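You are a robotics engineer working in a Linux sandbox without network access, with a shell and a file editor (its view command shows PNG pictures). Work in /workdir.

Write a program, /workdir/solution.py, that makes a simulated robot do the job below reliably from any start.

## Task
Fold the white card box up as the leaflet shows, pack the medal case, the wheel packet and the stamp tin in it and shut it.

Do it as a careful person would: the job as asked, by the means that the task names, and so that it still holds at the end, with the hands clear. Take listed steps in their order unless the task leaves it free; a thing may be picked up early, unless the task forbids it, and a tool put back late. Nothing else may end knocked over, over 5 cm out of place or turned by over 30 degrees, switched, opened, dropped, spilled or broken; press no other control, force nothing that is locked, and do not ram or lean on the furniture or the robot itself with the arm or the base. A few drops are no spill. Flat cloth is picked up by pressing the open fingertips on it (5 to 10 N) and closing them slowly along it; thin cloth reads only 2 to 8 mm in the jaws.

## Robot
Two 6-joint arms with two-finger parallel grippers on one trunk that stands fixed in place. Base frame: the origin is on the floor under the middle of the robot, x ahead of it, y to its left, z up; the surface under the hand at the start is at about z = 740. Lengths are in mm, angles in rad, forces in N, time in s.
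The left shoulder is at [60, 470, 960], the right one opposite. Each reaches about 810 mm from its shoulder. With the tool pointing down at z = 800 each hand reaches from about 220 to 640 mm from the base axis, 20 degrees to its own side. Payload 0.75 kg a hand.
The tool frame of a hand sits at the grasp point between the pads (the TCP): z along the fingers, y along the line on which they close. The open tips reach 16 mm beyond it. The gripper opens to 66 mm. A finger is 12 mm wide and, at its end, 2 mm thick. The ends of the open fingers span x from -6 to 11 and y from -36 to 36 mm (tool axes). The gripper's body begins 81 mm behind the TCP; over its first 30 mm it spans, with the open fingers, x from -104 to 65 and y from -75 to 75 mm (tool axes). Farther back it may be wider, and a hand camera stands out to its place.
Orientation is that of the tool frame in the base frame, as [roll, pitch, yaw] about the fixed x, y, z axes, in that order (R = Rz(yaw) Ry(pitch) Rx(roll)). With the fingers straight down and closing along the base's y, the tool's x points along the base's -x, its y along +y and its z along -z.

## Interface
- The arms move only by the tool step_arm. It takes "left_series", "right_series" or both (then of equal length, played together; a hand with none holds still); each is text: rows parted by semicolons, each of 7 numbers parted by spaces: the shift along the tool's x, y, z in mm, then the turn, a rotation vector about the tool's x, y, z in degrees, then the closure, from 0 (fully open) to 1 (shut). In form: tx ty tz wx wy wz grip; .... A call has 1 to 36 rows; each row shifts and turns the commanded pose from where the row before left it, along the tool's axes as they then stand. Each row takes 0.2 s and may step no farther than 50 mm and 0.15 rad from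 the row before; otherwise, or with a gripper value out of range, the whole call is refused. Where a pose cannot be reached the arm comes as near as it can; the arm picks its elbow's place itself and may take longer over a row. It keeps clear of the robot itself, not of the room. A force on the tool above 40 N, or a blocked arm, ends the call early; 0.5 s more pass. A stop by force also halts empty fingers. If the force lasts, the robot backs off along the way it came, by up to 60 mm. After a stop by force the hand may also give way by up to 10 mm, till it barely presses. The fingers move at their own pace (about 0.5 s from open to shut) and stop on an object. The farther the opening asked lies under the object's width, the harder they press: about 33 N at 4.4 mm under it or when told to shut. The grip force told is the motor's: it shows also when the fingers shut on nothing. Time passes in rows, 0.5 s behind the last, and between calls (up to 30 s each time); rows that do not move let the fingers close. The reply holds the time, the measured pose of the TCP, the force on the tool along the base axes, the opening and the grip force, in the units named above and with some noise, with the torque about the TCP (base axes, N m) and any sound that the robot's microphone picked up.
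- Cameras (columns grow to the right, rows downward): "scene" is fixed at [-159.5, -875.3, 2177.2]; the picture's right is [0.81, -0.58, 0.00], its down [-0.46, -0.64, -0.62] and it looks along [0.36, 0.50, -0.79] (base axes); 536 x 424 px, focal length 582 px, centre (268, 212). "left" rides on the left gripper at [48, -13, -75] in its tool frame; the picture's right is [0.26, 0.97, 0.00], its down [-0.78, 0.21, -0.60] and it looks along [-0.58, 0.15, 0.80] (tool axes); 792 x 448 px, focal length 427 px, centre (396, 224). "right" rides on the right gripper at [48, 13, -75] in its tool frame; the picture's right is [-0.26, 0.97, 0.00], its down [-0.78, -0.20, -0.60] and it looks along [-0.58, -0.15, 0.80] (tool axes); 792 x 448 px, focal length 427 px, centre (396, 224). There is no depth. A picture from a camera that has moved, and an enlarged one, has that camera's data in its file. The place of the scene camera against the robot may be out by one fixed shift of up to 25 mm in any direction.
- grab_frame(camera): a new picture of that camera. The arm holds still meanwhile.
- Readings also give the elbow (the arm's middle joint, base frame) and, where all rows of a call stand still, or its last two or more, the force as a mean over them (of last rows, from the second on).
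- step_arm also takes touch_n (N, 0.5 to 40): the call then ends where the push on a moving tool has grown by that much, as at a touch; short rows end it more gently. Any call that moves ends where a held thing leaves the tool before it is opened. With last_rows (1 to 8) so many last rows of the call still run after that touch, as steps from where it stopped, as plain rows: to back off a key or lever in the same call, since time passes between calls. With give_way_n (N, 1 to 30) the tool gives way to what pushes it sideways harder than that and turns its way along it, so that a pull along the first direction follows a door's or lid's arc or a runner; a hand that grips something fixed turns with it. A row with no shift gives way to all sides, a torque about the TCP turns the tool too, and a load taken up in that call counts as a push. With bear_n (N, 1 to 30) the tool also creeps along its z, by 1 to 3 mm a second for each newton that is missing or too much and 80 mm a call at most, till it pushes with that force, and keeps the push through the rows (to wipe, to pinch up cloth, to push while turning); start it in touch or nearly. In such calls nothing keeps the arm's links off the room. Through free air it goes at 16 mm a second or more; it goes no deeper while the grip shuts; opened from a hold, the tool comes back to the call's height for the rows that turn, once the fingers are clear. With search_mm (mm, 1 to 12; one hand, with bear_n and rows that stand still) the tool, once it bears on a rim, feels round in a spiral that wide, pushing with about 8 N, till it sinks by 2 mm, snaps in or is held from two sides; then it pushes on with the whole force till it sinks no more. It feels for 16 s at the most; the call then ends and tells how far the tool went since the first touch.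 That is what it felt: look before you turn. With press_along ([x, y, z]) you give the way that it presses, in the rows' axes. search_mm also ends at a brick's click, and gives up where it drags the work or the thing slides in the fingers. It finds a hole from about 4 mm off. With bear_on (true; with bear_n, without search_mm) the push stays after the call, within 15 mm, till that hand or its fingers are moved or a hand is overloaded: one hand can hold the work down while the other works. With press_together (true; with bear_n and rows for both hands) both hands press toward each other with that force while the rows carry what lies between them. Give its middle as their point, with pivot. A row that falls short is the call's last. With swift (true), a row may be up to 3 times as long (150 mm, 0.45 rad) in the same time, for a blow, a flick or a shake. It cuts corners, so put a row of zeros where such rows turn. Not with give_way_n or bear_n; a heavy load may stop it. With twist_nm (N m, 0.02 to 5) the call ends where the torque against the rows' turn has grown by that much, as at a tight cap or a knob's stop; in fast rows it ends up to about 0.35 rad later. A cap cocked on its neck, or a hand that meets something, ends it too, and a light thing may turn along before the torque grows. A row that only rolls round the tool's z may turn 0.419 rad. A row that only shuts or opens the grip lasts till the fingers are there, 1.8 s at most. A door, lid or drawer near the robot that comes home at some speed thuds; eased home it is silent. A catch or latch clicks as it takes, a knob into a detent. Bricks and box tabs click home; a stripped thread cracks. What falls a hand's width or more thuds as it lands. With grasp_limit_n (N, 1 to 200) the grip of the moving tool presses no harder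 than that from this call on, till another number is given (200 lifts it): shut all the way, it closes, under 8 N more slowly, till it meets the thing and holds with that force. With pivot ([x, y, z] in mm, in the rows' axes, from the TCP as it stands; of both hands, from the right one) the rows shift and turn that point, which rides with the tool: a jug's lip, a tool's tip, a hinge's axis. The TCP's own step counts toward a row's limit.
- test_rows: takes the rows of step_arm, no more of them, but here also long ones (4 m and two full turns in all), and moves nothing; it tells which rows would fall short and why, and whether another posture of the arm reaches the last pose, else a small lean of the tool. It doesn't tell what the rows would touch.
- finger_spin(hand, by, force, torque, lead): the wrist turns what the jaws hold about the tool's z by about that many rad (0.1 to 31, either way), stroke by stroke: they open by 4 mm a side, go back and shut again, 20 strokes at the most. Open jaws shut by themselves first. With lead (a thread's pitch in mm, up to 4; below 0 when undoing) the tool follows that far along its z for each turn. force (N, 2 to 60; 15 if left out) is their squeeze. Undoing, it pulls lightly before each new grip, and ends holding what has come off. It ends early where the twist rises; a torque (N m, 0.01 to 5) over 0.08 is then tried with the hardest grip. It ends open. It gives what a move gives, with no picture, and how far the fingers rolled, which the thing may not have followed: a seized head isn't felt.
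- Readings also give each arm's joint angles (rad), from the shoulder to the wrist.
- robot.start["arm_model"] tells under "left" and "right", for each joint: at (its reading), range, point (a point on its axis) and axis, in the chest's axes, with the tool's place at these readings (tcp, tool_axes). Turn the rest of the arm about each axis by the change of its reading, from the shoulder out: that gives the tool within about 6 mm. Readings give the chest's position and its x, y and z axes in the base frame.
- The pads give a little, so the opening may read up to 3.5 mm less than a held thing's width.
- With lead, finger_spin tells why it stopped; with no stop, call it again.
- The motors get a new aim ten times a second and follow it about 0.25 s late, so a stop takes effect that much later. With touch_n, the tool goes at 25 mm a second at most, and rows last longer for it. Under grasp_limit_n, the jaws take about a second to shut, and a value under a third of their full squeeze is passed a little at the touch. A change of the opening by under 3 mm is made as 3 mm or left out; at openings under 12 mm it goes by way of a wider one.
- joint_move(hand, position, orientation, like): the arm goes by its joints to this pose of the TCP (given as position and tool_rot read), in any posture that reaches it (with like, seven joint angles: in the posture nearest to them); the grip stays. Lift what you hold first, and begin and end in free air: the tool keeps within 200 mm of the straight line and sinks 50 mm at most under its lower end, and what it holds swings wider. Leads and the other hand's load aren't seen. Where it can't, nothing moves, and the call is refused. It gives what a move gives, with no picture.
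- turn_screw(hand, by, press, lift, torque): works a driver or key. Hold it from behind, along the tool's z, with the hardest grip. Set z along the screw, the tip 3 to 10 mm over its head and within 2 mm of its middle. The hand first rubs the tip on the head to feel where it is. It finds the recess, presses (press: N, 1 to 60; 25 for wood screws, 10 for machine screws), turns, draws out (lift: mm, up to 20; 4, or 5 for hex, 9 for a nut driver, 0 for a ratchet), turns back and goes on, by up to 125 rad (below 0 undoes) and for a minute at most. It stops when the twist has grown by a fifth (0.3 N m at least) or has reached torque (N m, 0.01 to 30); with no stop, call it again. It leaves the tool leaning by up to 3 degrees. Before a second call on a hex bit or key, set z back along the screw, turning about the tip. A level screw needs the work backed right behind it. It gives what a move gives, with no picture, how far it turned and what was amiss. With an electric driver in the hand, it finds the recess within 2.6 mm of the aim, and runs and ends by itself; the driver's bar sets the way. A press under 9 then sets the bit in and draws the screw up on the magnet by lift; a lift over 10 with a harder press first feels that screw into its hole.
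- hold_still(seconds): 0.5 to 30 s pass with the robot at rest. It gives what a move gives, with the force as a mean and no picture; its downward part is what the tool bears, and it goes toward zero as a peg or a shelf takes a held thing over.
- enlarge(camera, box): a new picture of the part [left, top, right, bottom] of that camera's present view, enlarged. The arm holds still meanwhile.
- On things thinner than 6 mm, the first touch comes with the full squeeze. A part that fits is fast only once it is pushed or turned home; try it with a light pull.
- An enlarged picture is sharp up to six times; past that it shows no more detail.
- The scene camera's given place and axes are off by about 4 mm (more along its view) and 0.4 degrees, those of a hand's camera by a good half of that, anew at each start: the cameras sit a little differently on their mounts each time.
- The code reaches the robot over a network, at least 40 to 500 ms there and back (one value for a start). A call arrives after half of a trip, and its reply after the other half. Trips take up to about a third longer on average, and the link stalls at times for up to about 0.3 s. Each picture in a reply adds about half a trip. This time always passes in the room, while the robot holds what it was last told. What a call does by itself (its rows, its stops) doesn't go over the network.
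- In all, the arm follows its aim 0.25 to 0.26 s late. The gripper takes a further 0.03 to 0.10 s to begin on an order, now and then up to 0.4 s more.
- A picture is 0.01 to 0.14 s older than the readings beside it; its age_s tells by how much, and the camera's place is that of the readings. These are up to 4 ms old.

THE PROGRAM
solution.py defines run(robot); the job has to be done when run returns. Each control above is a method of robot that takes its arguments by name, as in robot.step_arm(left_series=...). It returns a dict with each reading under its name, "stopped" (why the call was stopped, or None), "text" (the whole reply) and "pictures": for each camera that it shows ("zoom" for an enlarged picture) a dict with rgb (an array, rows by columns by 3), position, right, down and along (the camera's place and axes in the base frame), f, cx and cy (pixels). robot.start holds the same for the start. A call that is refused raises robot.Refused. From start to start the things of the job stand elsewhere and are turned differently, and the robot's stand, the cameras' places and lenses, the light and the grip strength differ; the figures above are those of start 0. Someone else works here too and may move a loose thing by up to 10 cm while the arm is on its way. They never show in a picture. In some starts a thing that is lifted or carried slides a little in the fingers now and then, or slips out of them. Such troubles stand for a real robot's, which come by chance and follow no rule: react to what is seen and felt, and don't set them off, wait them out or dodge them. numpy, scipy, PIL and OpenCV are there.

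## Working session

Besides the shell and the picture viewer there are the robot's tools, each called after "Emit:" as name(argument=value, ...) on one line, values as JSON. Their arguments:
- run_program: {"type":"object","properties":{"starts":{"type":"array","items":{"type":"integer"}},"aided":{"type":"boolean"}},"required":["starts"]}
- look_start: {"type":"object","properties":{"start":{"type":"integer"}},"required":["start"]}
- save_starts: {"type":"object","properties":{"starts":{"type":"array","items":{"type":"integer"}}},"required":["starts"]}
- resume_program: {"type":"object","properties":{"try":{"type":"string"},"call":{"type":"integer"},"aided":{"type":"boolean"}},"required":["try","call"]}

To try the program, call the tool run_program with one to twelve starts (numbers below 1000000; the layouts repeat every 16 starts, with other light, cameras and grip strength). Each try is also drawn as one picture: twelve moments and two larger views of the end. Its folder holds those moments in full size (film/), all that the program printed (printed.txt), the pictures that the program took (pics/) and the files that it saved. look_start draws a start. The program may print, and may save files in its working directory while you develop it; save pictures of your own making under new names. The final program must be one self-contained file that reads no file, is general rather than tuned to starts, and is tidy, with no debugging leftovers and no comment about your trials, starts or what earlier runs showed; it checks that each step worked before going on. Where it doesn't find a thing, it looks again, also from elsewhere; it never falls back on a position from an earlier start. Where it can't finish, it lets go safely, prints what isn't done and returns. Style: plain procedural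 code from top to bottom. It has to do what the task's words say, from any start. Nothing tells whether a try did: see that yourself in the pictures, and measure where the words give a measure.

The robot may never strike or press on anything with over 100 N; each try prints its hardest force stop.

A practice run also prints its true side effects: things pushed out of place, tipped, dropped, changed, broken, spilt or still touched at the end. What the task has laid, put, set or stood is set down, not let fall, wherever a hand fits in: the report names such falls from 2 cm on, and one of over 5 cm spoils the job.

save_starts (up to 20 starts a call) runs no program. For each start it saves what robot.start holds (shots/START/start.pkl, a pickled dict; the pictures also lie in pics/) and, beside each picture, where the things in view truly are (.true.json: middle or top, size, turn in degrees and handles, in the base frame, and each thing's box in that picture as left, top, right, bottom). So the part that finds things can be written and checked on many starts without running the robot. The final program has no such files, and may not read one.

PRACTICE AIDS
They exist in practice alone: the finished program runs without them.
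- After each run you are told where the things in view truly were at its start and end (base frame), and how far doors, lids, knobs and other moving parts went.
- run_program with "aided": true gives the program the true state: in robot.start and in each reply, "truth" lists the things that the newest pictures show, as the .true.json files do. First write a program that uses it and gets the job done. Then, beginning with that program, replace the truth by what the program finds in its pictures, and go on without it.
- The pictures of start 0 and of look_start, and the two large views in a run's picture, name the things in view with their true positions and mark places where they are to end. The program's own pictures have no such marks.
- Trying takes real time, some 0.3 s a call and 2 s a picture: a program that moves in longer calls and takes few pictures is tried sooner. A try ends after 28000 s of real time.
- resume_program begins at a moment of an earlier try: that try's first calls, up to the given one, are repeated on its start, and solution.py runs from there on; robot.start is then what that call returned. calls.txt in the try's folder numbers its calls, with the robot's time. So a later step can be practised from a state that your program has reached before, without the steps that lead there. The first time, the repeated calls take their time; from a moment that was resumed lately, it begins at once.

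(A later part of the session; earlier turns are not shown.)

```bash
cd /workdir/tool && cat diag.py vis.py dr.sh dry.py | head -120; python3 - <<'EOF'
import json,glob
for s in range(16):
    f=glob.glob('/workdir/shots/%d/pics/*scene*.true.json'%s)
    if not f: continue
    d=json.load(open(f[0])); d=d if isinstance(d,list) else d.get('things',d)
    print(s,[(t['name'][:5],[round(v) for v in t['centre'][:2]],round(t.get('yaw',0))) for t in d if t['name'] in('medal case','wheel packet','stamp tin')])
EOF
```

```text
from lib import *
import pickle
np.set_printoptions(precision=2,suppress=True,linewidth=200)
def why(hand,pose,shapes,other=None):
    q=inverse(hand,*pose[:2])
    if q is None: return '--'
    body=balls(hand,q,pose[2]); t=tightness(body,shapes,other); s='%.0f'%strain(q)
    if t>.5:
        w='?'
        if tightness(body,[],None)>=t-.01: w='table' if abs(12-(body[:-20,2]-body[:-20,3]-TABLE).min()-t)<.01 else 'room'
        elif tightness(body,shapes,None)<t-.01: w='other'
        else:
            R,o=box_frame(state['box']); g=np.min([gaps((body[:,:3]-o)@R,Q,tt,PANEL_LOW,PANEL_HIGH)-body[:,3:]+np.where(np.arange(len(body))[:,None]<len(body)-20,-8,np.where(sh,2,99)) for Q,tt,sh in shapes],0); i,j=np.unravel_index(g.argmin(),g.shape); w='%s#%d'%(NAMES[j],i)
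        s+='+%.0f(%s)'%(2*t,w)
    return s
def course(hand,grip,co): print(grip,*[why(hand,pinch_pose(grip,f),[card_shape(f,NAMES)]) for f in stages(co,45)],sep='  ')
from lib import *
import pickle
np.set_printoptions(precision=2,suppress=True,linewidth=200)
def unslim(v):
    raw=cv2.imdecode(v['png'],1); rgb=cv2.GaussianBlur(raw.astype('f4'),(0,0),.8)
    bright=cv2.morphologyEx(rgb.max(2),cv2.MORPH_CLOSE,np.ones((9,9)))
    return {**v,'raw':raw,'rgb':rgb,'clear':cv2.erode((bright>0.42*np.percentile(bright,85)).astype('f4'),np.ones((3,3)))}
def out(im,name='s'): cv2.imwrite('/workdir/pics/%s.png'%name,np.clip(im,0,255).astype('u1')[...,::-1])
#!/bin/bash
cd /workdir/tool
printf '%s\n' "$@" | xargs -P2 -I{} sh -c 'OMP_NUM_THREADS=1 timeout 280 python3 dry.py {} > /tmp/d_{}.txt 2>&1'
for s in "$@"; do grep -vE '^ +(~|File|try:|raise)' /tmp/d_$s.txt | sed -E 's/ unseen.*//; s/, [0-9]+ plans [0-9]+s//; s/^(#[0-9]+) [a-z_ ]+ t=[0-9]+/\1/; s/[a-zT+-]+=-?[0-9]+/&/g; s/ (s[+-]|[fb]e[+-]|w[+-]|fl|[lTftib])=-?[0-9]+//g; s/  >//g; /^leaflet/d' | tr -d '\n' | sed -E 's/ +/ /g; s/ ?\([a-z ]+->[^)]*\)/*/g; s/ (lift the lid off the table|pack the [a-z]+ [a-z]+)//g; s/pack the [a-z ]+t=[0-9]+//g'; echo; done
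"""dry.py LAYOUT...: kinematic run of solution.py (built with dbg) with an ideal card"""
import sys,runpy,numpy as np,json,pickle,os,glob
from scipy.spatial.transform import Rotation as Ro
os.makedirs('/tmp/dry',exist_ok=True); os.chdir('/tmp/dry')
for lay in sys.argv[1:]:
    g=runpy.run_path('/workdir/solution.py'); G=g['run'].__globals__; state=G['state']; G['DBG'].update(cheat=True,echo=True)
    start=pickle.load(open('/workdir/shots/%s/start.pkl'%lay,'rb'))
    class Fake:
        class Refused(Exception): pass
        def __init__(s):
            s.start=start; s.t=0; s.calls=s.pics=0; s.pose={h:[np.array(start[h+'_position']),Ro.from_euler('xyz',start[h+'_tool_rot']).as_matrix(),66] for h in('left','right')}; s.held=1.7; s.first=True
        def rep(s):
            r={'clock':s.t,'stopped':None,'text':''}; s.calls+=1
            for h,(p,R,o) in s.pose.items():
                if h in state['aim']: q=state['aim'][h]
                else: q=G['inverse'](h,p,R,strict=False)
                r.update({h+'_position':list(p),h+'_tool_rot':list(Ro.from_matrix(R).as_euler('xyz')),h+'_opening':max(o,s.held),h+'_joint angles':list(np.insert(G['inverse'](h,p,R,like=q,strict=False),2,0))})
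            return r
        def hold_still(s,seconds): s.t+=seconds; return s.rep()
        def joint_move(s,**k): return s.rep()
        def step_arm(s,**k):
            for h in('left','right'):
                if h+'_series' in k:
                    rows=np.array([[float(v) for v in r.split()] for r in k[h+'_series'].split(';')])
                    assert len(rows)<=36 and np.linalg.norm(rows[:,:3],axis=1).max()<=50 and np.radians(np.linalg.norm(rows[:,3:6],axis=1)).max()<=.15,('refused',np.abs(rows).max(0))
                    q=s.aims[h]; s.pose[h]=[*G['forward'](h,q-G['joint_error'](q,state['errors'][h])),66*(1-rows[-1,6])]
            s.t+=.2*len(rows)+.5
            return s.rep()
        def grab_frame(s,camera,box=None):
            s.pics+=1
            p=start['pictures'][camera] if s.first else {'rgb':np.zeros((20,20,3),'u1'),'position':[0,0,2000],'right':[1,0,0],'down':[0,-1,0],'along':[0,0,-1],'f':500,'cx':10,'cy':10}
            return {'pictures':{camera:p,'zoom':p}}
        enlarge=grab_frame
    F=Fake(); F.aims={}
    def rows_for(hand,path,f=G['rows_for']): F.aims[hand]=path[-1][0]; return f(hand,path)
    G['rows_for']=rows_for
    def survey():
        saved=[f for f in glob.glob('/workdir/runs/*/state_1.pkl') if int(f.split('start')[1].split('/')[0])%16==int(lay)]
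        if saved:
            d=pickle.load(open(sorted(saved)[-1],'rb')); state.update({k:d[k] for k in('box','goods','leaflet','table','way','lid hand','front hand')}); state['wheel side']=1; F.first=False; return
        T={t['name']:t for f in glob.glob('/workdir/shots/%s/pics/*.true.json'%lay) for t in json.load(open(f))['things']}
        b=T['white card box']; state['box']=np.array([*b['centre'][:2],np.radians(b['yaw'])])
        for k,n in enumerate(G['GOODS']): t=T.get(n,{'centre':[400+60*k,-500+1000*(k==0)],'yaw':0}); state['goods'][n]=np.array([*t['centre'][:2],740,np.radians(t['yaw'])])
        views=[G['take_view']('scene')]; F.first=False
        state['leaflet']=G['find_leaflet'](views); gr=G['table_grid'](4.)[::5,::5].reshape(-1,3)-[0,0,3]; state['table']=gr[(gr[:,0]>330)&(gr[:,0]<700)&(abs(gr[:,1]-state["box"][1])<600)]
        state['wheel side']=1; state['way']=np.sign(np.cos(state['box'][2])); state['lid hand'],state['front hand']=G['HANDS'][::int(state['way'])]
        print('leaflet',[l[1] for l in state['leaflet']])
    if 'STATE' in G: F.first=False; F.start={}
    else: G['survey']=survey
    G['seek_good']=lambda *a,**k:None; G['find_good']=lambda *a,**k:(None,0)
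    def held(name,w):
        f=G[name]
        def h(*a):
            keep=F.held; F.held=w(*a)
            try: return f(*a)
            finally: F.held=keep
        G[name]=h
    held('move_good',lambda n,goal:(print(' (%s->%s)'%(n,goal[:2].round()),end=''),G['GOODS'][n][1]-1)[1]); held('tuck_front',lambda k:8.5); held('carry_box',lambda k:1.7)
    print('=== layout',lay); g['run'](F); print('calls',F.calls,'pics',F.pics)
0 [('medal', [433, -365], 126), ('wheel', [363, 377], -149), ('stamp', [539, -335], -153)]
1 [('medal', [432, -158], -52), ('wheel', [333, 485], 73), ('stamp', [598, -265], -85)]
2 [('medal', [407, -317], -31), ('wheel', [445, 371], 53), ('stamp', [566, -305], -22)]
3 [('medal', [295, -312], 61), ('wheel', [620, 256], -31), ('stamp', [438, -396], 29)]
4 [('medal', [399, -229], -80), ('wheel', [389, 464], -15), ('stamp', [528, -261], 75)]
5 [('medal', [284, -183], -1), ('wheel', [446, 453], 131), ('stamp', [378, -250], -82)]
6 [('medal', [338, -354], -72), ('wheel', [406, 296], -54), ('stamp', [500, -464], -7)]
7 [('medal', [308, -363], -111), ('wheel', [431, 272], -121), ('stamp', [405, -373], -21)]
8 [('medal', [356, -184], 7), ('wheel', [602, 519], -13), ('stamp', [310, -88], 178)]
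9 [('medal', [289, -206], -75), ('wheel', [321, 336], 149), ('stamp', [478, -373], -79)]
10 [('medal', [289, -449], 124), ('wheel', [391, 255], -37), ('stamp', [468, -453], 127)]
11 [('medal', [337, -452], 166), ('wheel', [502, 256], 18), ('stamp', [608, -363], -2)]
12 [('medal', [279, -531], 83), ('wheel', [421, 268], -180), ('stamp', [290, -427], 32)]
13 [('medal', [518, -361], 62), ('wheel', [274, 363], -178), ('stamp', [433, -456], 171)]
14 [('medal', [420, -405], 86), ('wheel', [534, 377], -125), ('stamp', [279, -345], -63)]
15 [('medal', [570, -329], -107), ('wheel', [283, 394], -119), ('stamp', [459, -278], -36)]
```

```bash
cd /workdir/tool && cat > /tmp/reach.py <<'EOF'
from diag import *
import sys
state.update(pickle.load(open('/workdir/runs/077_start4/state_21.pkl','rb')) if 0 else pickle.load(open('/workdir/runs/080_start4/state_21.pkl','rb')))
print(state['box'],state['goods'])
state['goods']={}
name='stamp tin'
for y in (-250,-350,-420,-500,-580):
    row=[]
    for x in (190,210,230,250,270,290):
        s=''
        for yaw in range(0,180,30):
            state['goods'][name]=vec(x,y,740,np.radians(yaw))
            c=plan_good(name,vec(400,-330,740,0))[0]
            s+='.' if c<12 else 'o' if c<25 else 'x' if c<40 else '#'
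        row.append(s)
    print(y,*row)
EOF
PYTHONPATH=. python3 /tmp/reach.py; grep -h "moved\|Someone\|someone" /workdir/runs/07*/printed.txt | head; ls /workdir/runs/077_start14
```

```text
brief.txt
calls.txt
film
film.png
log.txt
look_0212.pkl
pics
printed.txt
solution.py
state_1.pkl
survey.pklTraceback (most recent call last):
  File "/tmp/reach.py", line 1, in <module>
    from diag import *
  File "/workdir/tool/diag.py", line 1, in <module>
    from lib import *
  File "/workdir/tool/lib.py", line 3, in <module>
    import cv2
ModuleNotFoundError: No module named 'cv2'
```

```bash
cd /workdir/tool && echo $PYTHONPATH; cat > py <<'EOF'
#!/bin/bash
PYTHONPATH=/workdir/tool:$PYTHONPATH OMP_NUM_THREADS=1 exec python3 "$@"
EOF
chmod +x py; ./py /tmp/reach.py
```

```text
[410.26 -16.22   0.  ] {'wheel packet': array([398.37, 461.41, 740.  ,   2.89]), 'stamp tin': array([ 559.06, -398.66,  740.  ,    0.04]), 'medal case': array([ 395.29, -439.58,  740.  ,    1.58])}
-250 x##### .o###o ..o#o. ...... ...... ......
-350 x##### .o###o ..o#o. ...... ...... ......
-420 x##### .o###o ..o#o. ...... ...... ......
-500 x##### .o###o ..o#o. ...... ...... ......
-580 x####x .o###o ..o#.. ...... ...... ......
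```

```bash
cd /workdir/tool && cat > /tmp/e2.py <<'EOF'
from ed import *
fn('''
def draw_out(name):
    """Draw a good away from the robot's trunk, with the finger tips pressing on its top."""
    place = state['goods'].pop(name)
    options = [(0.1 * tilt, axes(lean(tilt, -X), level(turn))) for tilt in (20, 30, 40, 50) for turn in (90, 270)]

    def pose(T, part, height, push=0.0):
        tip = place[:3] + vec(part * (280 - place[0]), 0, GOODS[name][2] + height) - lowest_corner(T)
        return tip - TIP * T[:, 2], T, 20.0, push * (0.4 * part * X - UP)

    _, hand, T, _ = cheapest(plan_pair(each, options, lambda T: [(pose(T, part, height), [card_shape({})])
                                                                 for part, height in ((0, 0), (1, 60))], ())
                             for each in HANDS)
    state['goods'][name] = place
    if T is None:
        raise Trouble('the %s is out of reach' % name)
    park(other_hand(hand))
    travel(hand, pose(T, 1, 60))
    move(hand, pose(T, 0, 12))
    trim(hand)
    move(hand, pose(T, 0, 0), pose(T, 0, 0, 5), pose(T, 1, 0, 5), pose(T, 1, 60), step=5)
    state['goods'][name] = vec(280, *place[1:])
    seek_good(name)
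''',after='plan_good')
fn('''
def locate(name, views=()):
    """Find a good, and see to it that it lies where a hand fits round it."""
    seek_good(name, views)
    if state['goods'][name][0] < 245:
        draw_out(name)
''',after='draw_out')
sub("""        seek_good(name, [take_view(hand)])
        seen = state['goods'][name]
""","""        locate(name, [take_view(hand)])
        seen = state['goods'][name]
""")
sub("""    state['lid hand'], state['front hand'] = HANDS[::int(state['way'])]
""","""    state['lid hand'], state['front hand'] = HANDS[::int(state['way'])]
    for name in GOODS:
        if state['goods'][name][0] < 245:
            draw_out(name)
""")
EOF
./py /tmp/e2.py; W=400 ./br.sh 077 14; grep -h "place\|moved" /workdir/runs/077_start14/printed.txt | head
```

```text
=== 14
 (stamp tin off [ 1. -2. -7.]) (medal case off [-5. -5. -2.])
#1 clear_way t=176 !t=191 right hand out of reach, approached as far as the arm can: row 16 (row 16: the arm would meet the robot's bodyTrying to put the stamp tin aside: an arm fell short of its aim. > x=439 y=-120 yaw=22 if done(): lambda: way_gaps(good_corners(name, state['goods'][name]), goal).min() > 12, 2, False, None)KeyError: 'stamp tin'end t=212 real 287
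```

```bash
cd /workdir/tool && cat > /tmp/e3.py <<'EOF'
from ed import *
fn('locate')
sub("locate(name, [take_view(hand)])","seek_good(name, [take_view(hand)])")
sub("""    for name in GOODS:
        if state['goods'][name][0] < 245:
            draw_out(name)
""","")
sub('''    """Draw a good away from the robot's trunk, with the finger tips pressing on its top."""
''','''    """If a good lies too near the robot's trunk to be grasped, draw it out with the finger tips on its top."""
    if state['goods'][name][0] > 245:
        return
''')
sub("""    for _ in range(6):
        place = state['goods'][name]
""","""    for _ in range(6):
        draw_out(name)
        place = state['goods'][name]
""")
sub("""    def put_aside(name):
""","""    def put_aside(name):
        draw_out(name)
""")
fn('job')
fn('''
def pack_box():
    for name in GOODS:
        draw_out(name)
    arrange(plan_packing)
    for name in GOODS:
        insist('pack the ' + name, lambda k: move_good(name, slot(name)), lambda: packed(name), check=None)


def shut_box():
    look()
    insist('shut the lid', shut_lid, lambda: state['folds']['back'] + state['folds']['lid'] > 175, 1)
''',after='insist')
fn('''
def run(robot):
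    parts = [(survey, 'finding the things'), (fold_box, 'folding the box'), (pack_box, 'packing the goods'),
             (shut_box, 'shutting the box')]
    begin(robot)
    try:
        while parts:
            parts[0][0]()
            parts.pop(0)
    except (Failure, Trouble, robot.Refused) as reason:
        print('Stopped: %s. Not done: %s.' % (reason, ', '.join(what for _, what in parts)))
        let_go()
    try:
        park(*HANDS)
    except (Trouble, robot.Refused) as reason:
        print('The hands are not parked: %s.' % reason)
''')
EOF
./py /tmp/e3.py; ./mk.py; ./dr.sh 14 7
```

```text
=== layout 14#1*#2 [c8] x=439 y=-120 yaw=22#3 x=410 y=-50 yaw=0#4 [c6]#5 [c7]#6 x=385 yaw=12 [c7 from 32]#7 [c7]#8 [c14 from 14]#9 [c16 from 16]#12 [c5]#13 [c14 from 14] [c14 from 14] #14 [c4]#15 x=410 y=-15 yaw=0 [c5 from inf]#16 [c1]#17 [c3]#18 [c5]#19 x=385 yaw=-24 [c27 from inf] [c12]#20*#21*#22* #23 end real 37calls 426 pics 59
=== layout 7#1*#2 [c9] x=415 yaw=-165#3 x=410 y=50 yaw=-180#4 [c7]#5 [c6]#6 [c7]#7 yaw=168 [c8 from 32]#8 [c11]#9 [c14 from 14]#12 [c11]#13 [c11] [c11] #14 x=435 yaw=-180 [c5 from inf]#15 [c9]#16 [c1]#17 [c4]#18 [c4]#19 x=385 y=15 yaw=-156 [c27 from inf] [c12 from 12]#20*#21*#22* #23 end real 20calls 433 pics 59
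```

Emit:
run_program(starts=[14,16,18,22,25,27,29,24], aided=true)

```text
start 14: the program ran to its end; ended at 2338 s after 624 calls; force stops 3, the hardest at 40 N; side effects: none; picture: runs/081_start14/film.png
truly, at the start (base frame, mm): white card box middle [439.0, -120.0, 741.0], turned 22.0 degrees; medal case middle [420.0, -405.0, 750.0], turned 86.0 degrees; white card box inside top [438.0, -118.0, 743.0], turned 22.0 degrees; wheel packet middle [534.0, 377.0, 750.0], turned -125.0 degrees; stamp tin middle [279.0, -345.0, 749.0], turned -63.0 degrees; white card box left front ear middle [377.0, -261.0, 741.0], turned to -0.0 degrees (shut 90.0, open 0.0); white card box inner wall middle [499.0, -268.0, 741.0], turned to 0.0 degrees (shut 90.0, open 0.0); white card box wall top middle [489.0, -243.0, 741.0], turned to -0.0 degrees (shut 90.0, open 0.0); white card box front wall middle [479.0, -218.0, 741.0], turned to -0.0 degrees (shut 90.0, open 0.0); white card box left side middle [337.0, -162.0, 741.0], turned to 0.0 degrees (shut 90.0, open 0.0); white card box left lid wing middle [267.0, 36.0, 741.0], turned to 0.0 degrees (shut 90.0, open 0.0); white card box left back ear middle [297.0, -64.0, 741.0], turned to 0.0 degrees (shut 90.0, open 0.0); white card box lid middle [361.0, 71.0, 741.0], turned to 0.0 degrees (shut 90.0, open 0.0); white card box back wall middle [399.0, -22.0, 741.0], turned to -0.0 degrees (shut 90.0, open 0.0); white card box lid flap middle [325.0, 160.0, 741.0], turned to 0.0 degrees (shut 90.0, open 0.0); white card box right lid wing middle [453.0, 112.0, 741.0], turned to 0.0 degrees (shut 90.0, open 0.0)
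truly, at the end (base frame, mm): white card box middle [382.0, 20.0, 741.0], turned -11.0 degrees; medal case middle [456.0, -459.0, 750.0], turned 86.0 degrees; white card box inside top [382.0, 22.0, 743.0], turned -11.0 degrees; wheel packet middle [552.0, 396.0, 750.0], turned -179.0 degrees; stamp tin middle [302.0, -443.0, 749.0], turned -1.0 degrees; white card box lid flap middle [425.0, 229.0, 907.0], turned to 50.9 degrees (shut 90.0, open 0.0); white card box left lid wing middle [334.0, 190.0, 843.0], turned to 92.6 degrees (shut 90.0, open 0.0); white card box lid middle [416.0, 186.0, 829.0], turned to 15.3 degrees (shut 90.0, open 0.0); white card box right lid wing middle [493.0, 157.0, 843.0], turned to 90.7 degrees (shut 90.0, open 0.0); white card box left back ear middle [334.0, 110.0, 771.0], turned to 89.0 degrees (shut 90.0, open 0.0); white card box back wall middle [402.0, 119.0, 756.0], turned to 35.5 degrees (shut 90.0, open 0.0); white card box wall top middle [360.0, -87.0, 782.0], turned to 69.5 degrees (shut 90.0, open 0.0); white card box inner wall middle [364.0, -70.0, 803.0], turned to 8.3 degrees (shut 90.0, open 0.0)
truly, parts that move: white card box left front ear turns from 90 (shut) to 0 (open) degrees: -0 at the start, -2 to 153.2 on the way, 91.6 at the end; white card box inner wall turns from 90 (shut) to 0 (open) degrees: 0 at the start, -2.9 to 17.6 on the way, 8.3 at the end; white card box wall top turns from 90 (shut) to 0 (open) degrees: -0 at the start, -3.5 to 117.2 on the way, 69.5 at the end; white card box front wall turns from 90 (shut) to 0 (open) degrees: -0 at the start, -7.8 to 93.2 on the way, 52.1 at the end; white card box left side turns from 90 (shut) to 0 (open) degrees: 0 at the start, 0 to 99.2 on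 the way, 78 at the end; white card box left lid wing turns from 90 (shut) to 0 (open) degrees: 0 at the start, 0 to 154.5 on the way, 92.6 at the end; white card box left back ear turns from 90 (shut) to 0 (open) degrees: 0 at the start, -5.1 to 149 on the way, 89 at the end; white card box lid turns from 90 (shut) to 0 (open) degrees: 0 at the start, 0 to 67 on the way, 15.3 at the end

start 16: the program ran to its end; ended at 1980 s after 590 calls; force stops 1, the hardest at 40 N; side effects: none; picture: runs/081_start16/film.png
truly, at the start (base frame, mm): white card box middle [442.0, -85.0, 741.0], turned 19.0 degrees; medal case middle [433.0, -365.0, 750.0], turned 126.0 degrees; white card box inside top [442.0, -83.0, 743.0], turned 19.0 degrees; wheel packet middle [363.0, 377.0, 750.0], turned -149.0 degrees; stamp tin middle [539.0, -334.0, 749.0], turned -153.0 degrees; white card box inner wall middle [493.0, -236.0, 741.0], turned to 0.0 degrees (shut 90.0, open 0.0); white card box wall top middle [485.0, -211.0, 741.0], turned to -0.0 degrees (shut 90.0, open 0.0); white card box left front ear middle [372.0, -222.0, 741.0], turned to -0.0 degrees (shut 90.0, open 0.0); white card box front wall middle [476.0, -185.0, 741.0], turned to -0.0 degrees (shut 90.0, open 0.0); white card box left lid wing middle [280.0, 82.0, 741.0], turned to 0.0 degrees (shut 90.0, open 0.0); white card box left back ear middle [304.0, -20.0, 741.0], turned to 0.0 degrees (shut 90.0, open 0.0); white card box lid middle [376.0, 111.0, 741.0], turned to 0.0 degrees (shut 90.0, open 0.0); white card box back wall middle [408.0, 16.0, 741.0], turned to -0.0 degrees (shut 90.0, open 0.0); white card box right front ear middle [581.0, -151.0, 741.0], turned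 to -0.0 degrees (shut 90.0, open 0.0); white card box left side middle [337.0, -120.0, 741.0], turned to 0.0 degrees (shut 90.0, open 0.0); white card box lid flap middle [346.0, 202.0, 741.0], turned to 0.0 degrees (shut 90.0, open 0.0)
truly, at the end (base frame, mm): white card box middle [380.0, 52.0, 741.0], turned -12.0 degrees; medal case middle [436.0, -439.0, 750.0], turned 84.0 degrees; white card box inside top [381.0, 54.0, 743.0], turned -12.0 degrees; wheel packet middle [363.0, 377.0, 750.0], turned -149.0 degrees; stamp tin middle [557.0, -442.0, 749.0], turned -179.0 degrees; white card box lid flap middle [426.0, 260.0, 907.0], turned to 51.7 degrees (shut 90.0, open 0.0); white card box left lid wing middle [335.0, 223.0, 843.0], turned to 93.2 degrees (shut 90.0, open 0.0); white card box lid middle [416.0, 217.0, 829.0], turned to 15.5 degrees (shut 90.0, open 0.0); white card box right lid wing middle [492.0, 188.0, 843.0], turned to 94.2 degrees (shut 90.0, open 0.0); white card box left back ear middle [338.0, 139.0, 766.0], turned to 94.4 degrees (shut 90.0, open 0.0); white card box back wall middle [402.0, 151.0, 755.0], turned to 35.3 degrees (shut 90.0, open 0.0); white card box right back ear middle [455.0, 114.0, 766.0], turned to 93.7 degrees (shut 90.0, open 0.0)
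truly, parts that move: white card box inner wall turns from 90 (shut) to 0 (open) degrees: 0 at the start, -2.1 to 111.8 on the way, 97 at the end; white card box wall top turns from 90 (shut) to 0 (open) degrees: -0 at the start, -2.6 to 118.4 on the way, 82 at the end; white card box left front ear turns from 90 (shut) to 0 (open) degrees: -0 at the start, -1.7 to 158.3 on the way, 89.6 at the end; white card box front wall turns from 90 (shut) to 0 (open) degrees: -0 at the start, -6.2 to 92 on the way, 89.5 at the end; white card box left lid wing turns from 90 (shut) to 0 (open) degrees: 0 at the start, 0 to 155.4 on the way, 93.2 at the end; white card box left back ear turns from 90 (shut) to 0 (open) degrees: 0 at the start, -5.5 to 157.7 on the way, 94.4 at the end; white card box lid turns from 90 (shut) to 0 (open) degrees: 0 at the start, 0 to 68.2 on the way, 15.5 at the end; white card box back wall turns from 90 (shut) to 0 (open) degrees: -0 at the start, -5 to 73.9 on the way, 35.3 at the end

start 18: the program ran to its end; ended at 1989 s after 563 calls; force stops 1, the hardest at 40 N; side effects: none; picture: runs/081_start18/film.png
truly, at the start (base frame, mm): white card box middle [414.0, -88.0, 741.0], turned -7.0 degrees; medal case middle [407.0, -317.0, 750.0], turned -31.0 degrees; white card box inside top [414.0, -86.0, 743.0], turned -7.0 degrees; wheel packet middle [445.0, 371.0, 750.0], turned 53.0 degrees; stamp tin middle [566.0, -305.0, 749.0], turned -22.0 degrees; white card box inner wall middle [393.0, -247.0, 741.0], turned to 0.0 degrees (shut 90.0, open 0.0); white card box wall top middle [397.0, -220.0, 741.0], turned to -0.0 degrees (shut 90.0, open 0.0); white card box front wall middle [401.0, -193.0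, 741.0], turned to -0.0 degrees (shut 90.0, open 0.0); white card box left front ear middle [291.0, -180.0, 741.0], turned to -0.0 degrees (shut 90.0, open 0.0); white card box left back ear middle [318.0, 31.0, 741.0], turned to 0.0 degrees (shut 90.0, open 0.0); white card box left lid wing middle [342.0, 133.0, 741.0], turned to 0.0 degrees (shut 90.0, open 0.0); white card box left side middle [304.0, -73.0, 741.0], turned to 0.0 degrees (shut 90.0, open 0.0); white card box right front ear middle [510.0, -209.0, 741.0], turned to -0.0 degrees (shut 90.0, open 0.0); white card box back wall middle [428.0, 17.0, 741.0], turned to -0.0 degrees (shut 90.0, open 0.0); white card box lid middle [441.0, 117.0, 741.0], turned to 0.0 degrees (shut 90.0, open 0.0); white card box right side middle [524.0, -102.0, 741.0], turned to 0.0 degrees (shut 90.0, open 0.0)
truly, at the end (base frame, mm): white card box middle [383.0, 58.0, 741.0], turned -11.0 degrees; medal case middle [342.0, -619.0, 750.0], turned -87.0 degrees; white card box inside top [383.0, 59.0, 743.0], turned -11.0 degrees; wheel packet middle [476.0, 437.0, 750.0], turned 2.0 degrees; stamp tin middle [362.0, -499.0, 749.0], turned 0.0 degrees; white card box lid flap middle [425.0, 266.0, 908.0], turned to 51.5 degrees (shut 90.0, open 0.0); white card box left lid wing middle [335.0, 227.0, 843.0], turned to 95.0 degrees (shut 90.0, open 0.0); white card box lid middle [416.0, 223.0, 829.0], turned to 15.2 degrees (shut 90.0, open 0.0); white card box right lid wing middle [493.0, 195.0, 843.0], turned to 94.3 degrees (shut 90.0, open 0.0); white card box left back ear middle [339.0, 142.0, 766.0], turned to 98.1 degrees (shut 90.0, open 0.0); white card box back wall middle [403.0, 157.0, 756.0], turned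 to 36.0 degrees (shut 90.0, open 0.0); white card box right back ear middle [457.0, 120.0, 766.0], turned to 94.2 degrees (shut 90.0, open 0.0); white card box left side middle [298.0, 75.0, 766.0], turned to 88.8 degrees (shut 90.0, open 0.0)
truly, parts that move: white card box inner wall turns from 90 (shut) to 0 (open) degrees: 0 at the start, -2.4 to 107.5 on the way, 96.8 at the end; white card box wall top turns from 90 (shut) to 0 (open) degrees: -0 at the start, -3 to 110.5 on the way, 82.3 at the end; white card box front wall turns from 90 (shut) to 0 (open) degrees: -0 at the start, -7 to 92.3 on the way, 89.4 at the end; white card box left front ear turns from 90 (shut) to 0 (open) degrees: -0 at the start, -1.1 to 149.2 on the way, 89.6 at the end; white card box left back ear turns from 90 (shut) to 0 (open) degrees: 0 at the start, -4.4 to 164.3 on the way, 98.1 at the end; white card box left lid wing turns from 90 (shut) to 0 (open) degrees: 0 at the start, 0 to 158.3 on the way, 95 at the end; white card box left side turns from 90 (shut) to 0 (open) degrees: 0 at the start, 0 to 137.5 on the way, 88.8 at the end; white card box right front ear turns from 90 (shut) to 0 (open) degrees: -0 at the start, -0.8 to 155.5 on the way, 89.6 at the end

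start 22: the program ran to its end; ended at 2163 s after 654 calls; force stops 3, the hardest at 40 N; side effects: none; picture: runs/081_start22/film.png
truly, at the start (base frame, mm): white card box middle [419.0, -78.0, 741.0], turned -4.0 degrees; medal case middle [338.0, -354.0, 750.0], turned -72.0 degrees; white card box inside top [420.0, -76.0, 743.0], turned -4.0 degrees; wheel packet middle [406.0, 296.0, 750.0], turned -54.0 degrees; stamp tin middle [500.0, -464.0, 749.0], turned -7.0 degrees; white card box left back ear middle [317.0, 34.0, 741.0], turned to 0.0 degrees (shut 90.0, open 0.0); white card box back wall middle [427.0, 27.0, 741.0], turned to -0.0 degrees (shut 90.0, open 0.0); white card box left lid wing middle [334.0, 138.0, 741.0], turned to 0.0 degrees (shut 90.0, open 0.0); white card box lid middle [434.0, 128.0, 741.0], turned to -0.0 degrees (shut 90.0, open 0.0); white card box left side middle [309.0, -71.0, 741.0], turned to 0.0 degrees (shut 90.0, open 0.0); white card box inner wall middle [409.0, -238.0, 741.0], turned to 0.0 degrees (shut 90.0, open 0.0); white card box wall top middle [410.0, -211.0, 741.0], turned to -0.0 degrees (shut 90.0, open 0.0); white card box left front ear middle [302.0, -178.0, 741.0], turned to -0.0 degrees (shut 90.0, open 0.0); white card box right back ear middle [537.0, 19.0, 741.0], turned to 0.0 degrees (shut 90.0, open 0.0); white card box lid flap middle [440.0, 223.0, 741.0], turned to -0.0 degrees (shut 90.0, open 0.0); white card box front wall middle [412.0, -184.0, 741.0], turned to -0.0 degrees (shut 90.0, open 0.0)
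truly, at the end (base frame, mm): white card box middle [389.0, -211.0, 741.0], turned 4.0 degrees; medal case middle [434.0, -199.0, 753.0], turned 19.0 degrees; white card box inside top [388.0, -210.0, 743.0], turned 4.0 degrees; wheel packet middle [357.0, -162.0, 753.0], turned 2.0 degrees; stamp tin middle [354.0, -208.0, 752.0], turned -2.0 degrees; white card box inner wall middle [395.0, -305.0, 799.0], turned to 18.8 degrees (shut 90.0, open 0.0); white card box wall top middle [396.0, -323.0, 780.0], turned to 69.9 degrees (shut 90.0, open 0.0); white card box left front ear middle [333.0, -292.0, 769.0], turned to 93.4 degrees (shut 90.0, open 0.0); white card box front wall middle [395.0, -309.0, 759.0], turned to 47.9 degrees (shut 90.0, open 0.0); white card box right front ear middle [455.0, -285.0, 769.0], turned to 91.1 degrees (shut 90.0, open 0.0); white card box left side middle [299.0, -218.0, 765.0], turned to 82.2 degrees (shut 90.0, open 0.0); white card box right side middle [478.0, -205.0, 765.0], turned to 81.7 degrees (shut 90.0, open 0.0); white card box left back ear middle [320.0, -136.0, 769.0], turned to 85.9 degrees (shut 90.0, open 0.0); white card box right back ear middle [446.0, -130.0, 769.0], turned to 92.3 degrees (shut 90.0, open 0.0); white card box lid flap middle [370.0, 56.0, 834.0], turned to 64.1 degrees (shut 90.0, open 0.0); white card box back wall middle [381.0, -106.0, 746.0], turned to 10.6 degrees (shut 90.0, open 0.0)
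truly, parts that move: white card box left back ear turns from 90 (shut) to 0 (open) degrees: 0 at the start, -4.5 to 159.4 on the way, 85.9 at the end; white card box back wall turns from 90 (shut) to 0 (open) degrees: -0 at the start, -3.6 to 76.7 on the way, 10.6 at the end; white card box left lid wing turns from 90 (shut) to 0 (open) degrees: 0 at the start, 0 to 159.2 on the way, 95.5 at the end; white card box lid turns from 90 (shut) to 0 (open) degrees: -0 at the start, -0 to 67.7 on the way, 14 at the end; white card box left side turns from 90 (shut) to 0 (open) degrees: 0 at the start, 0 to 88.9 on the way, 82.2 at the end; white card box inner wall turns from 90 (shut) to 0 (open) degrees: 0 at the start, -2.4 to 34.8 on the way, 18.8 at the end; white card box wall top turns from 90 (shut) to 0 (open) degrees: -0 at the start, -3 to 117.5 on the way, 69.9 at the end; white card box left front ear turns from 90 (shut) to 0 (open) degrees: -0 at the start, -1.6 to 159.5 on the way, 93.4 at the end

start 25: the program ran to its end; ended at 2322 s after 658 calls; force stops 0; side effects: none; picture: runs/081_start25/film.png
truly, at the start (base frame, mm): white card box middle [392.0, 58.0, 741.0], turned -157.0 degrees; medal case middle [289.0, -206.0, 750.0], turned -75.0 degrees; white card box inside top [393.0, 57.0, 743.0], turned -157.0 degrees; wheel packet middle [321.0, 336.0, 750.0], turned 149.0 degrees; stamp tin middle [478.0, -373.0, 749.0], turned -79.0 degrees; white card box wall top middle [340.0, 181.0, 741.0], turned to -0.0 degrees (shut 90.0, open 0.0); white card box front wall middle [351.0, 156.0, 741.0], turned to -0.0 degrees (shut 90.0, open 0.0); white card box inner wall middle [329.0, 206.0, 741.0], turned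 to 0.0 degrees (shut 90.0, open 0.0); white card box left front ear middle [451.0, 201.0, 741.0], turned to -0.0 degrees (shut 90.0, open 0.0); white card box left side middle [494.0, 102.0, 741.0], turned to 0.0 degrees (shut 90.0, open 0.0); white card box right front ear middle [248.0, 114.0, 741.0], turned to -0.0 degrees (shut 90.0, open 0.0); white card box right side middle [290.0, 15.0, 741.0], turned to 0.0 degrees (shut 90.0, open 0.0); white card box right back ear middle [332.0, -82.0, 741.0], turned to 0.0 degrees (shut 90.0, open 0.0); white card box back wall middle [434.0, -39.0, 741.0], turned to -0.0 degrees (shut 90.0, open 0.0); white card box left back ear middle [535.0, 5.0, 741.0], turned to 0.0 degrees (shut 90.0, open 0.0); white card box right lid wing middle [382.0, -174.0, 741.0], turned to 0.0 degrees (shut 90.0, open 0.0)
truly, at the end (base frame, mm): white card box middle [383.0, 11.0, 741.0], turned -156.0 degrees; medal case middle [435.0, 1.0, 753.0], turned 26.0 degrees; white card box inside top [384.0, 10.0, 743.0], turned -156.0 degrees; wheel packet middle [355.0, 34.0, 753.0], turned -156.0 degrees; white card box left front ear middle [403.0, 106.0, 766.0], turned to 89.6 degrees (shut 90.0, open 0.0); white card box wall top middle [351.0, 83.0, 790.0], turned to 82.3 degrees (shut 90.0, open 0.0); white card box right back ear middle [361.0, -85.0, 766.0], turned to 89.4 degrees (shut 90.0, open 0.0); white card box front wall middle [350.0, 86.0, 766.0], turned to 89.5 degrees (shut 90.0, open 0.0); white card box inner wall middle [353.0, 80.0, 767.0], turned to 96.8 degrees (shut 90.0, open 0.0); white card box lid flap middle [354.0, 75.0, 763.0], turned to 84.8 degrees (shut 90.0, open 0.0)
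truly, parts that move: white card box wall top turns from 90 (shut) to 0 (open) degrees: -0 at the start, -3.1 to 118.6 on the way, 82.3 at the end; white card box front wall turns from 90 (shut) to 0 (open) degrees: -0 at the start, -7.1 to 91.7 on the way, 89.5 at the end; white card box inner wall turns from 90 (shut) to 0 (open) degrees: 0 at the start, -2.5 to 110.4 on the way, 96.8 at the end; white card box left front ear turns from 90 (shut) to 0 (open) degrees: -0 at the start, -2.7 to 155.7 on the way, 89.6 at the end; white card box left side turns from 90 (shut) to 0 (open) degrees: 0 at the start, 0 to 92 on the way, 89.6 at the end; white card box right front ear turns from 90 (shut) to 0 (open) degrees: -0 at the start, -0.8 to 159.9 on the way, 89.6 at the end; white card box right side turns from 90 (shut) to 0 (open) degrees: 0 at the start, 0 to 137.7 on the way, 89.6 at the end; white card box right back ear turns from 90 (shut) to 0 (open) degrees: 0 at the start, -4.7 to 154.7 on the way, 89.4 at the end

start 27: the program ran to its end; ended at 2261 s after 682 calls; force stops 0; side effects: none; picture: runs/081_start27/film.png
truly, at the start (base frame, mm): white card box middle [351.0, -140.0, 741.0], turned -17.0 degrees; medal case middle [337.0, -452.0, 750.0], turned 166.0 degrees; white card box inside top [352.0, -138.0, 743.0], turned -17.0 degrees; wheel packet middle [502.0, 256.0, 750.0], turned 18.0 degrees; stamp tin middle [608.0, -363.0, 749.0], turned -2.0 degrees; white card box lid middle [411.0, 58.0, 741.0], turned to 0.0 degrees (shut 90.0, open 0.0); white card box left lid wing middle [316.0, 90.0, 741.0], turned to 0.0 degrees (shut 90.0, open 0.0); white card box back wall middle [382.0, -38.0, 741.0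], turned to -0.0 degrees (shut 90.0, open 0.0); white card box left back ear middle [276.0, -7.0, 741.0], turned to 0.0 degrees (shut 90.0, open 0.0); white card box right front ear middle [426.0, -274.0, 741.0], turned to -0.0 degrees (shut 90.0, open 0.0); white card box lid flap middle [439.0, 150.0, 741.0], turned to 0.0 degrees (shut 90.0, open 0.0); white card box inner wall middle [305.0, -293.0, 741.0], turned to 0.0 degrees (shut 90.0, open 0.0); white card box wall top middle [313.0, -267.0, 741.0], turned to -0.0 degrees (shut 90.0, open 0.0); white card box right lid wing middle [508.0, 32.0, 741.0], turned to 0.0 degrees (shut 90.0, open 0.0); white card box front wall middle [321.0, -241.0, 741.0], turned to -0.0 degrees (shut 90.0, open 0.0); white card box right back ear middle [487.0, -71.0, 741.0], turned to 0.0 degrees (shut 90.0, open 0.0)
truly, at the end (base frame, mm): white card box middle [411.0, -56.0, 741.0], turned 0.0 degrees; white card box inside top [411.0, -54.0, 743.0], turned 0.0 degrees; white card box wall top middle [412.0, -134.0, 789.0], turned to 93.2 degrees (shut 90.0, open 0.0); white card box left front ear middle [354.0, -135.0, 766.0], turned to 89.6 degrees (shut 90.0, open 0.0); white card box front wall middle [412.0, -138.0, 766.0], turned to 89.4 degrees (shut 90.0, open 0.0); white card box inner wall middle [412.0, -131.0, 765.0], turned to 86.1 degrees (shut 90.0, open 0.0); white card box lid flap middle [412.0, -126.0, 763.0], turned to 84.6 degrees (shut 90.0, open 0.0); white card box right front ear middle [469.0, -134.0, 766.0], turned to 89.6 degrees (shut 90.0, open 0.0)
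truly, parts that move: white card box lid turns from 90 (shut) to 0 (open) degrees: 0 at the start, 0 to 94.9 on the way, 94.9 at the end; white card box left lid wing turns from 90 (shut) to 0 (open) degrees: 0 at the start, 0 to 154.9 on the way, 92 at the end; white card box back wall turns from 90 (shut) to 0 (open) degrees: -0 at the start, -4.6 to 90.6 on the way, 87.5 at the end; white card box left back ear turns from 90 (shut) to 0 (open) degrees: 0 at the start, -5.5 to 159.1 on the way, 89.4 at the end; white card box right front ear turns from 90 (shut) to 0 (open) degrees: -0 at the start, -1.8 to 155.4 on the way, 89.6 at the end; white card box lid flap turns from 90 (shut) to 0 (open) degrees: 0 at the start, -0.8 to 109.7 on the way, 84.6 at the end; white card box inner wall turns from 90 (shut) to 0 (open) degrees: 0 at the start, -2.3 to 111.1 on the way, 86.1 at the end; white card box wall top turns from 90 (shut) to 0 (open) degrees: -0 at the start, -2.8 to 118.9 on the way, 93.2 at the end

start 29: the program ran to its end; ended at 1948 s after 579 calls; force stops 2, the hardest at 41 N; side effects: none; picture: runs/081_start29/film.png
truly, at the start (base frame, mm): white card box middle [376.0, -172.0, 741.0], turned 5.0 degrees; medal case middle [518.0, -361.0, 750.0], turned 62.0 degrees; white card box inside top [376.0, -170.0, 743.0], turned 5.0 degrees; wheel packet middle [274.0, 363.0, 750.0], turned -178.0 degrees; stamp tin middle [433.0, -456.0, 749.0], turned 171.0 degrees; white card box left lid wing middle [257.0, 28.0, 741.0], turned to 0.0 degrees (shut 90.0, open 0.0); white card box lid middle [358.0, 34.0, 741.0], turned to 0.0 degrees (shut 90.0, open 0.0); white card box left back ear middle [257.0, -77.0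, 741.0], turned to 0.0 degrees (shut 90.0, open 0.0); white card box back wall middle [367.0, -66.0, 741.0], turned to -0.0 degrees (shut 90.0, open 0.0); white card box lid flap middle [349.0, 129.0, 741.0], turned to 0.0 degrees (shut 90.0, open 0.0); white card box right lid wing middle [458.0, 46.0, 741.0], turned to 0.0 degrees (shut 90.0, open 0.0); white card box left side middle [266.0, -181.0, 741.0], turned to 0.0 degrees (shut 90.0, open 0.0); white card box right back ear middle [477.0, -57.0, 741.0], turned to 0.0 degrees (shut 90.0, open 0.0); white card box inner wall middle [390.0, -331.0, 741.0], turned to 0.0 degrees (shut 90.0, open 0.0); white card box wall top middle [388.0, -304.0, 741.0], turned to -0.0 degrees (shut 90.0, open 0.0); white card box front wall middle [385.0, -277.0, 741.0], turned to -0.0 degrees (shut 90.0, open 0.0)
truly, at the end (base frame, mm): white card box middle [381.0, 52.0, 741.0], turned -13.0 degrees; medal case middle [579.0, -407.0, 750.0], turned 90.0 degrees; white card box inside top [382.0, 53.0, 743.0], turned -13.0 degrees; wheel packet middle [274.0, 363.0, 750.0], turned -178.0 degrees; stamp tin middle [433.0, -456.0, 749.0], turned 171.0 degrees; white card box lid flap middle [429.0, 265.0, 902.0], turned to 53.9 degrees (shut 90.0, open 0.0); white card box left lid wing middle [338.0, 226.0, 840.0], turned to 94.1 degrees (shut 90.0, open 0.0); white card box lid middle [419.0, 220.0, 825.0], turned to 15.0 degrees (shut 90.0, open 0.0); white card box right lid wing middle [495.0, 191.0, 840.0], turned to 93.9 degrees (shut 90.0, open 0.0); white card box left back ear middle [333.0, 141.0, 772.0], turned to 94.0 degrees (shut 90.0, open 0.0); white card box back wall middle [404.0, 151.0, 755.0], turned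 to 33.4 degrees (shut 90.0, open 0.0); white card box right back ear middle [463.0, 111.0, 772.0], turned to 94.8 degrees (shut 90.0, open 0.0)
truly, parts that move: white card box left lid wing turns from 90 (shut) to 0 (open) degrees: 0 at the start, 0 to 157 on the way, 94.1 at the end; white card box lid turns from 90 (shut) to 0 (open) degrees: 0 at the start, 0 to 67.2 on the way, 15 at the end; white card box left back ear turns from 90 (shut) to 0 (open) degrees: 0 at the start, -5.1 to 157 on the way, 94 at the end; white card box back wall turns from 90 (shut) to 0 (open) degrees: -0 at the start, -3.8 to 71 on the way, 33.4 at the end; white card box lid flap turns from 90 (shut) to 0 (open) degrees: 0 at the start, -1.3 to 108.1 on the way, 53.9 at the end; white card box right lid wing turns from 90 (shut) to 0 (open) degrees: 0 at the start, 0 to 156.6 on the way, 93.9 at the end; white card box left side turns from 90 (shut) to 0 (open) degrees: 0 at the start, 0 to 92 on the way, 74.7 at the end; white card box right back ear turns from 90 (shut) to 0 (open) degrees: 0 at the start, -4.9 to 158.4 on the way, 94.8 at the end

start 24: the program ran to its end; ended at 1880 s after 579 calls; force stops 3, the hardest at 40 N; side effects: none; picture: runs/081_start24/film.png
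truly, at the start (base frame, mm): white card box middle [486.0, 73.0, 741.0], turned -24.0 degrees; medal case middle [356.0, -184.0, 750.0], turned 7.0 degrees; white card box inside top [487.0, 75.0, 743.0], turned -24.0 degrees; wheel packet middle [602.0, 519.0, 750.0], turned -13.0 degrees; stamp tin middle [310.0, -88.0, 749.0], turned 178.0 degrees; white card box left front ear middle [342.0, 19.0, 741.0], turned to -0.0 degrees (shut 90.0, open 0.0); white card box inner wall middle [422.0, -73.0, 741.0], turned to 0.0 degrees (shut 90.0, open 0.0); white card box wall top middle [433.0, -49.0, 741.0], turned to -0.0 degrees (shut 90.0, open 0.0); white card box front wall middle [444.0, -24.0, 741.0], turned to -0.0 degrees (shut 90.0, open 0.0); white card box left back ear middle [427.0, 214.0, 741.0], turned to 0.0 degrees (shut 90.0, open 0.0); white card box left lid wing middle [478.0, 305.0, 741.0], turned to 0.0 degrees (shut 90.0, open 0.0); white card box left side middle [385.0, 118.0, 741.0], turned to 0.0 degrees (shut 90.0, open 0.0); white card box right front ear middle [544.0, -69.0, 741.0], turned to -0.0 degrees (shut 90.0, open 0.0); white card box back wall middle [529.0, 170.0, 741.0], turned to -0.0 degrees (shut 90.0, open 0.0); white card box lid middle [569.0, 262.0, 741.0], turned to 0.0 degrees (shut 90.0, open 0.0); white card box right side middle [588.0, 29.0, 741.0], turned to 0.0 degrees (shut 90.0, open 0.0)
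truly, at the end (base frame, mm): white card box middle [377.0, 59.0, 741.0], turned -11.0 degrees; medal case middle [501.0, -434.0, 750.0], turned -2.0 degrees; white card box inside top [377.0, 61.0, 743.0], turned -11.0 degrees; wheel packet middle [602.0, 519.0, 750.0], turned -13.0 degrees; stamp tin middle [385.0, -437.0, 749.0], turned -180.0 degrees; white card box lid flap middle [419.0, 276.0, 901.0], turned to 49.4 degrees (shut 90.0, open 0.0); white card box left lid wing middle [329.0, 233.0, 840.0], turned to 94.8 degrees (shut 90.0, open 0.0); white card box lid middle [410.0, 229.0, 825.0], turned to 15.0 degrees (shut 90.0, open 0.0); white card box right lid wing middle [488.0, 201.0, 840.0], turned to 92.3 degrees (shut 90.0, open 0.0); white card box left back ear middle [321.0, 147.0, 774.0], turned to 96.9 degrees (shut 90.0, open 0.0); white card box back wall middle [396.0, 159.0, 755.0], turned to 33.2 degrees (shut 90.0, open 0.0); white card box right back ear middle [461.0, 120.0, 774.0], turned to 94.0 degrees (shut 90.0, open 0.0); white card box left side middle [282.0, 78.0, 764.0], turned to 66.0 degrees (shut 90.0, open 0.0)
truly, parts that move: white card box left front ear turns from 90 (shut) to 0 (open) degrees: -0 at the start, -0.4 to 151.2 on the way, 90.3 at the end; white card box inner wall turns from 90 (shut) to 0 (open) degrees: 0 at the start, -3 to 19.8 on the way, 6.1 at the end; white card box wall top turns from 90 (shut) to 0 (open) degrees: -0 at the start, -3.7 to 113.6 on the way, 67.3 at the end; white card box front wall turns from 90 (shut) to 0 (open) degrees: -0 at the start, -11.3 to 99.5 on the way, 56.1 at the end; white card box left back ear turns from 90 (shut) to 0 (open) degrees: 0 at the start,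 -3.7 to 161.6 on the way, 96.9 at the end; white card box left lid wing turns from 90 (shut) to 0 (open) degrees: 0 at the start, -0.3 to 158.1 on the way, 94.8 at the end; white card box left side turns from 90 (shut) to 0 (open) degrees: 0 at the start, 0 to 108.2 on the way, 66 at the end; white card box right front ear turns from 90 (shut) to 0 (open) degrees: -0 at the start, -2.4 to 158 on the way, 94.5 at the end
```

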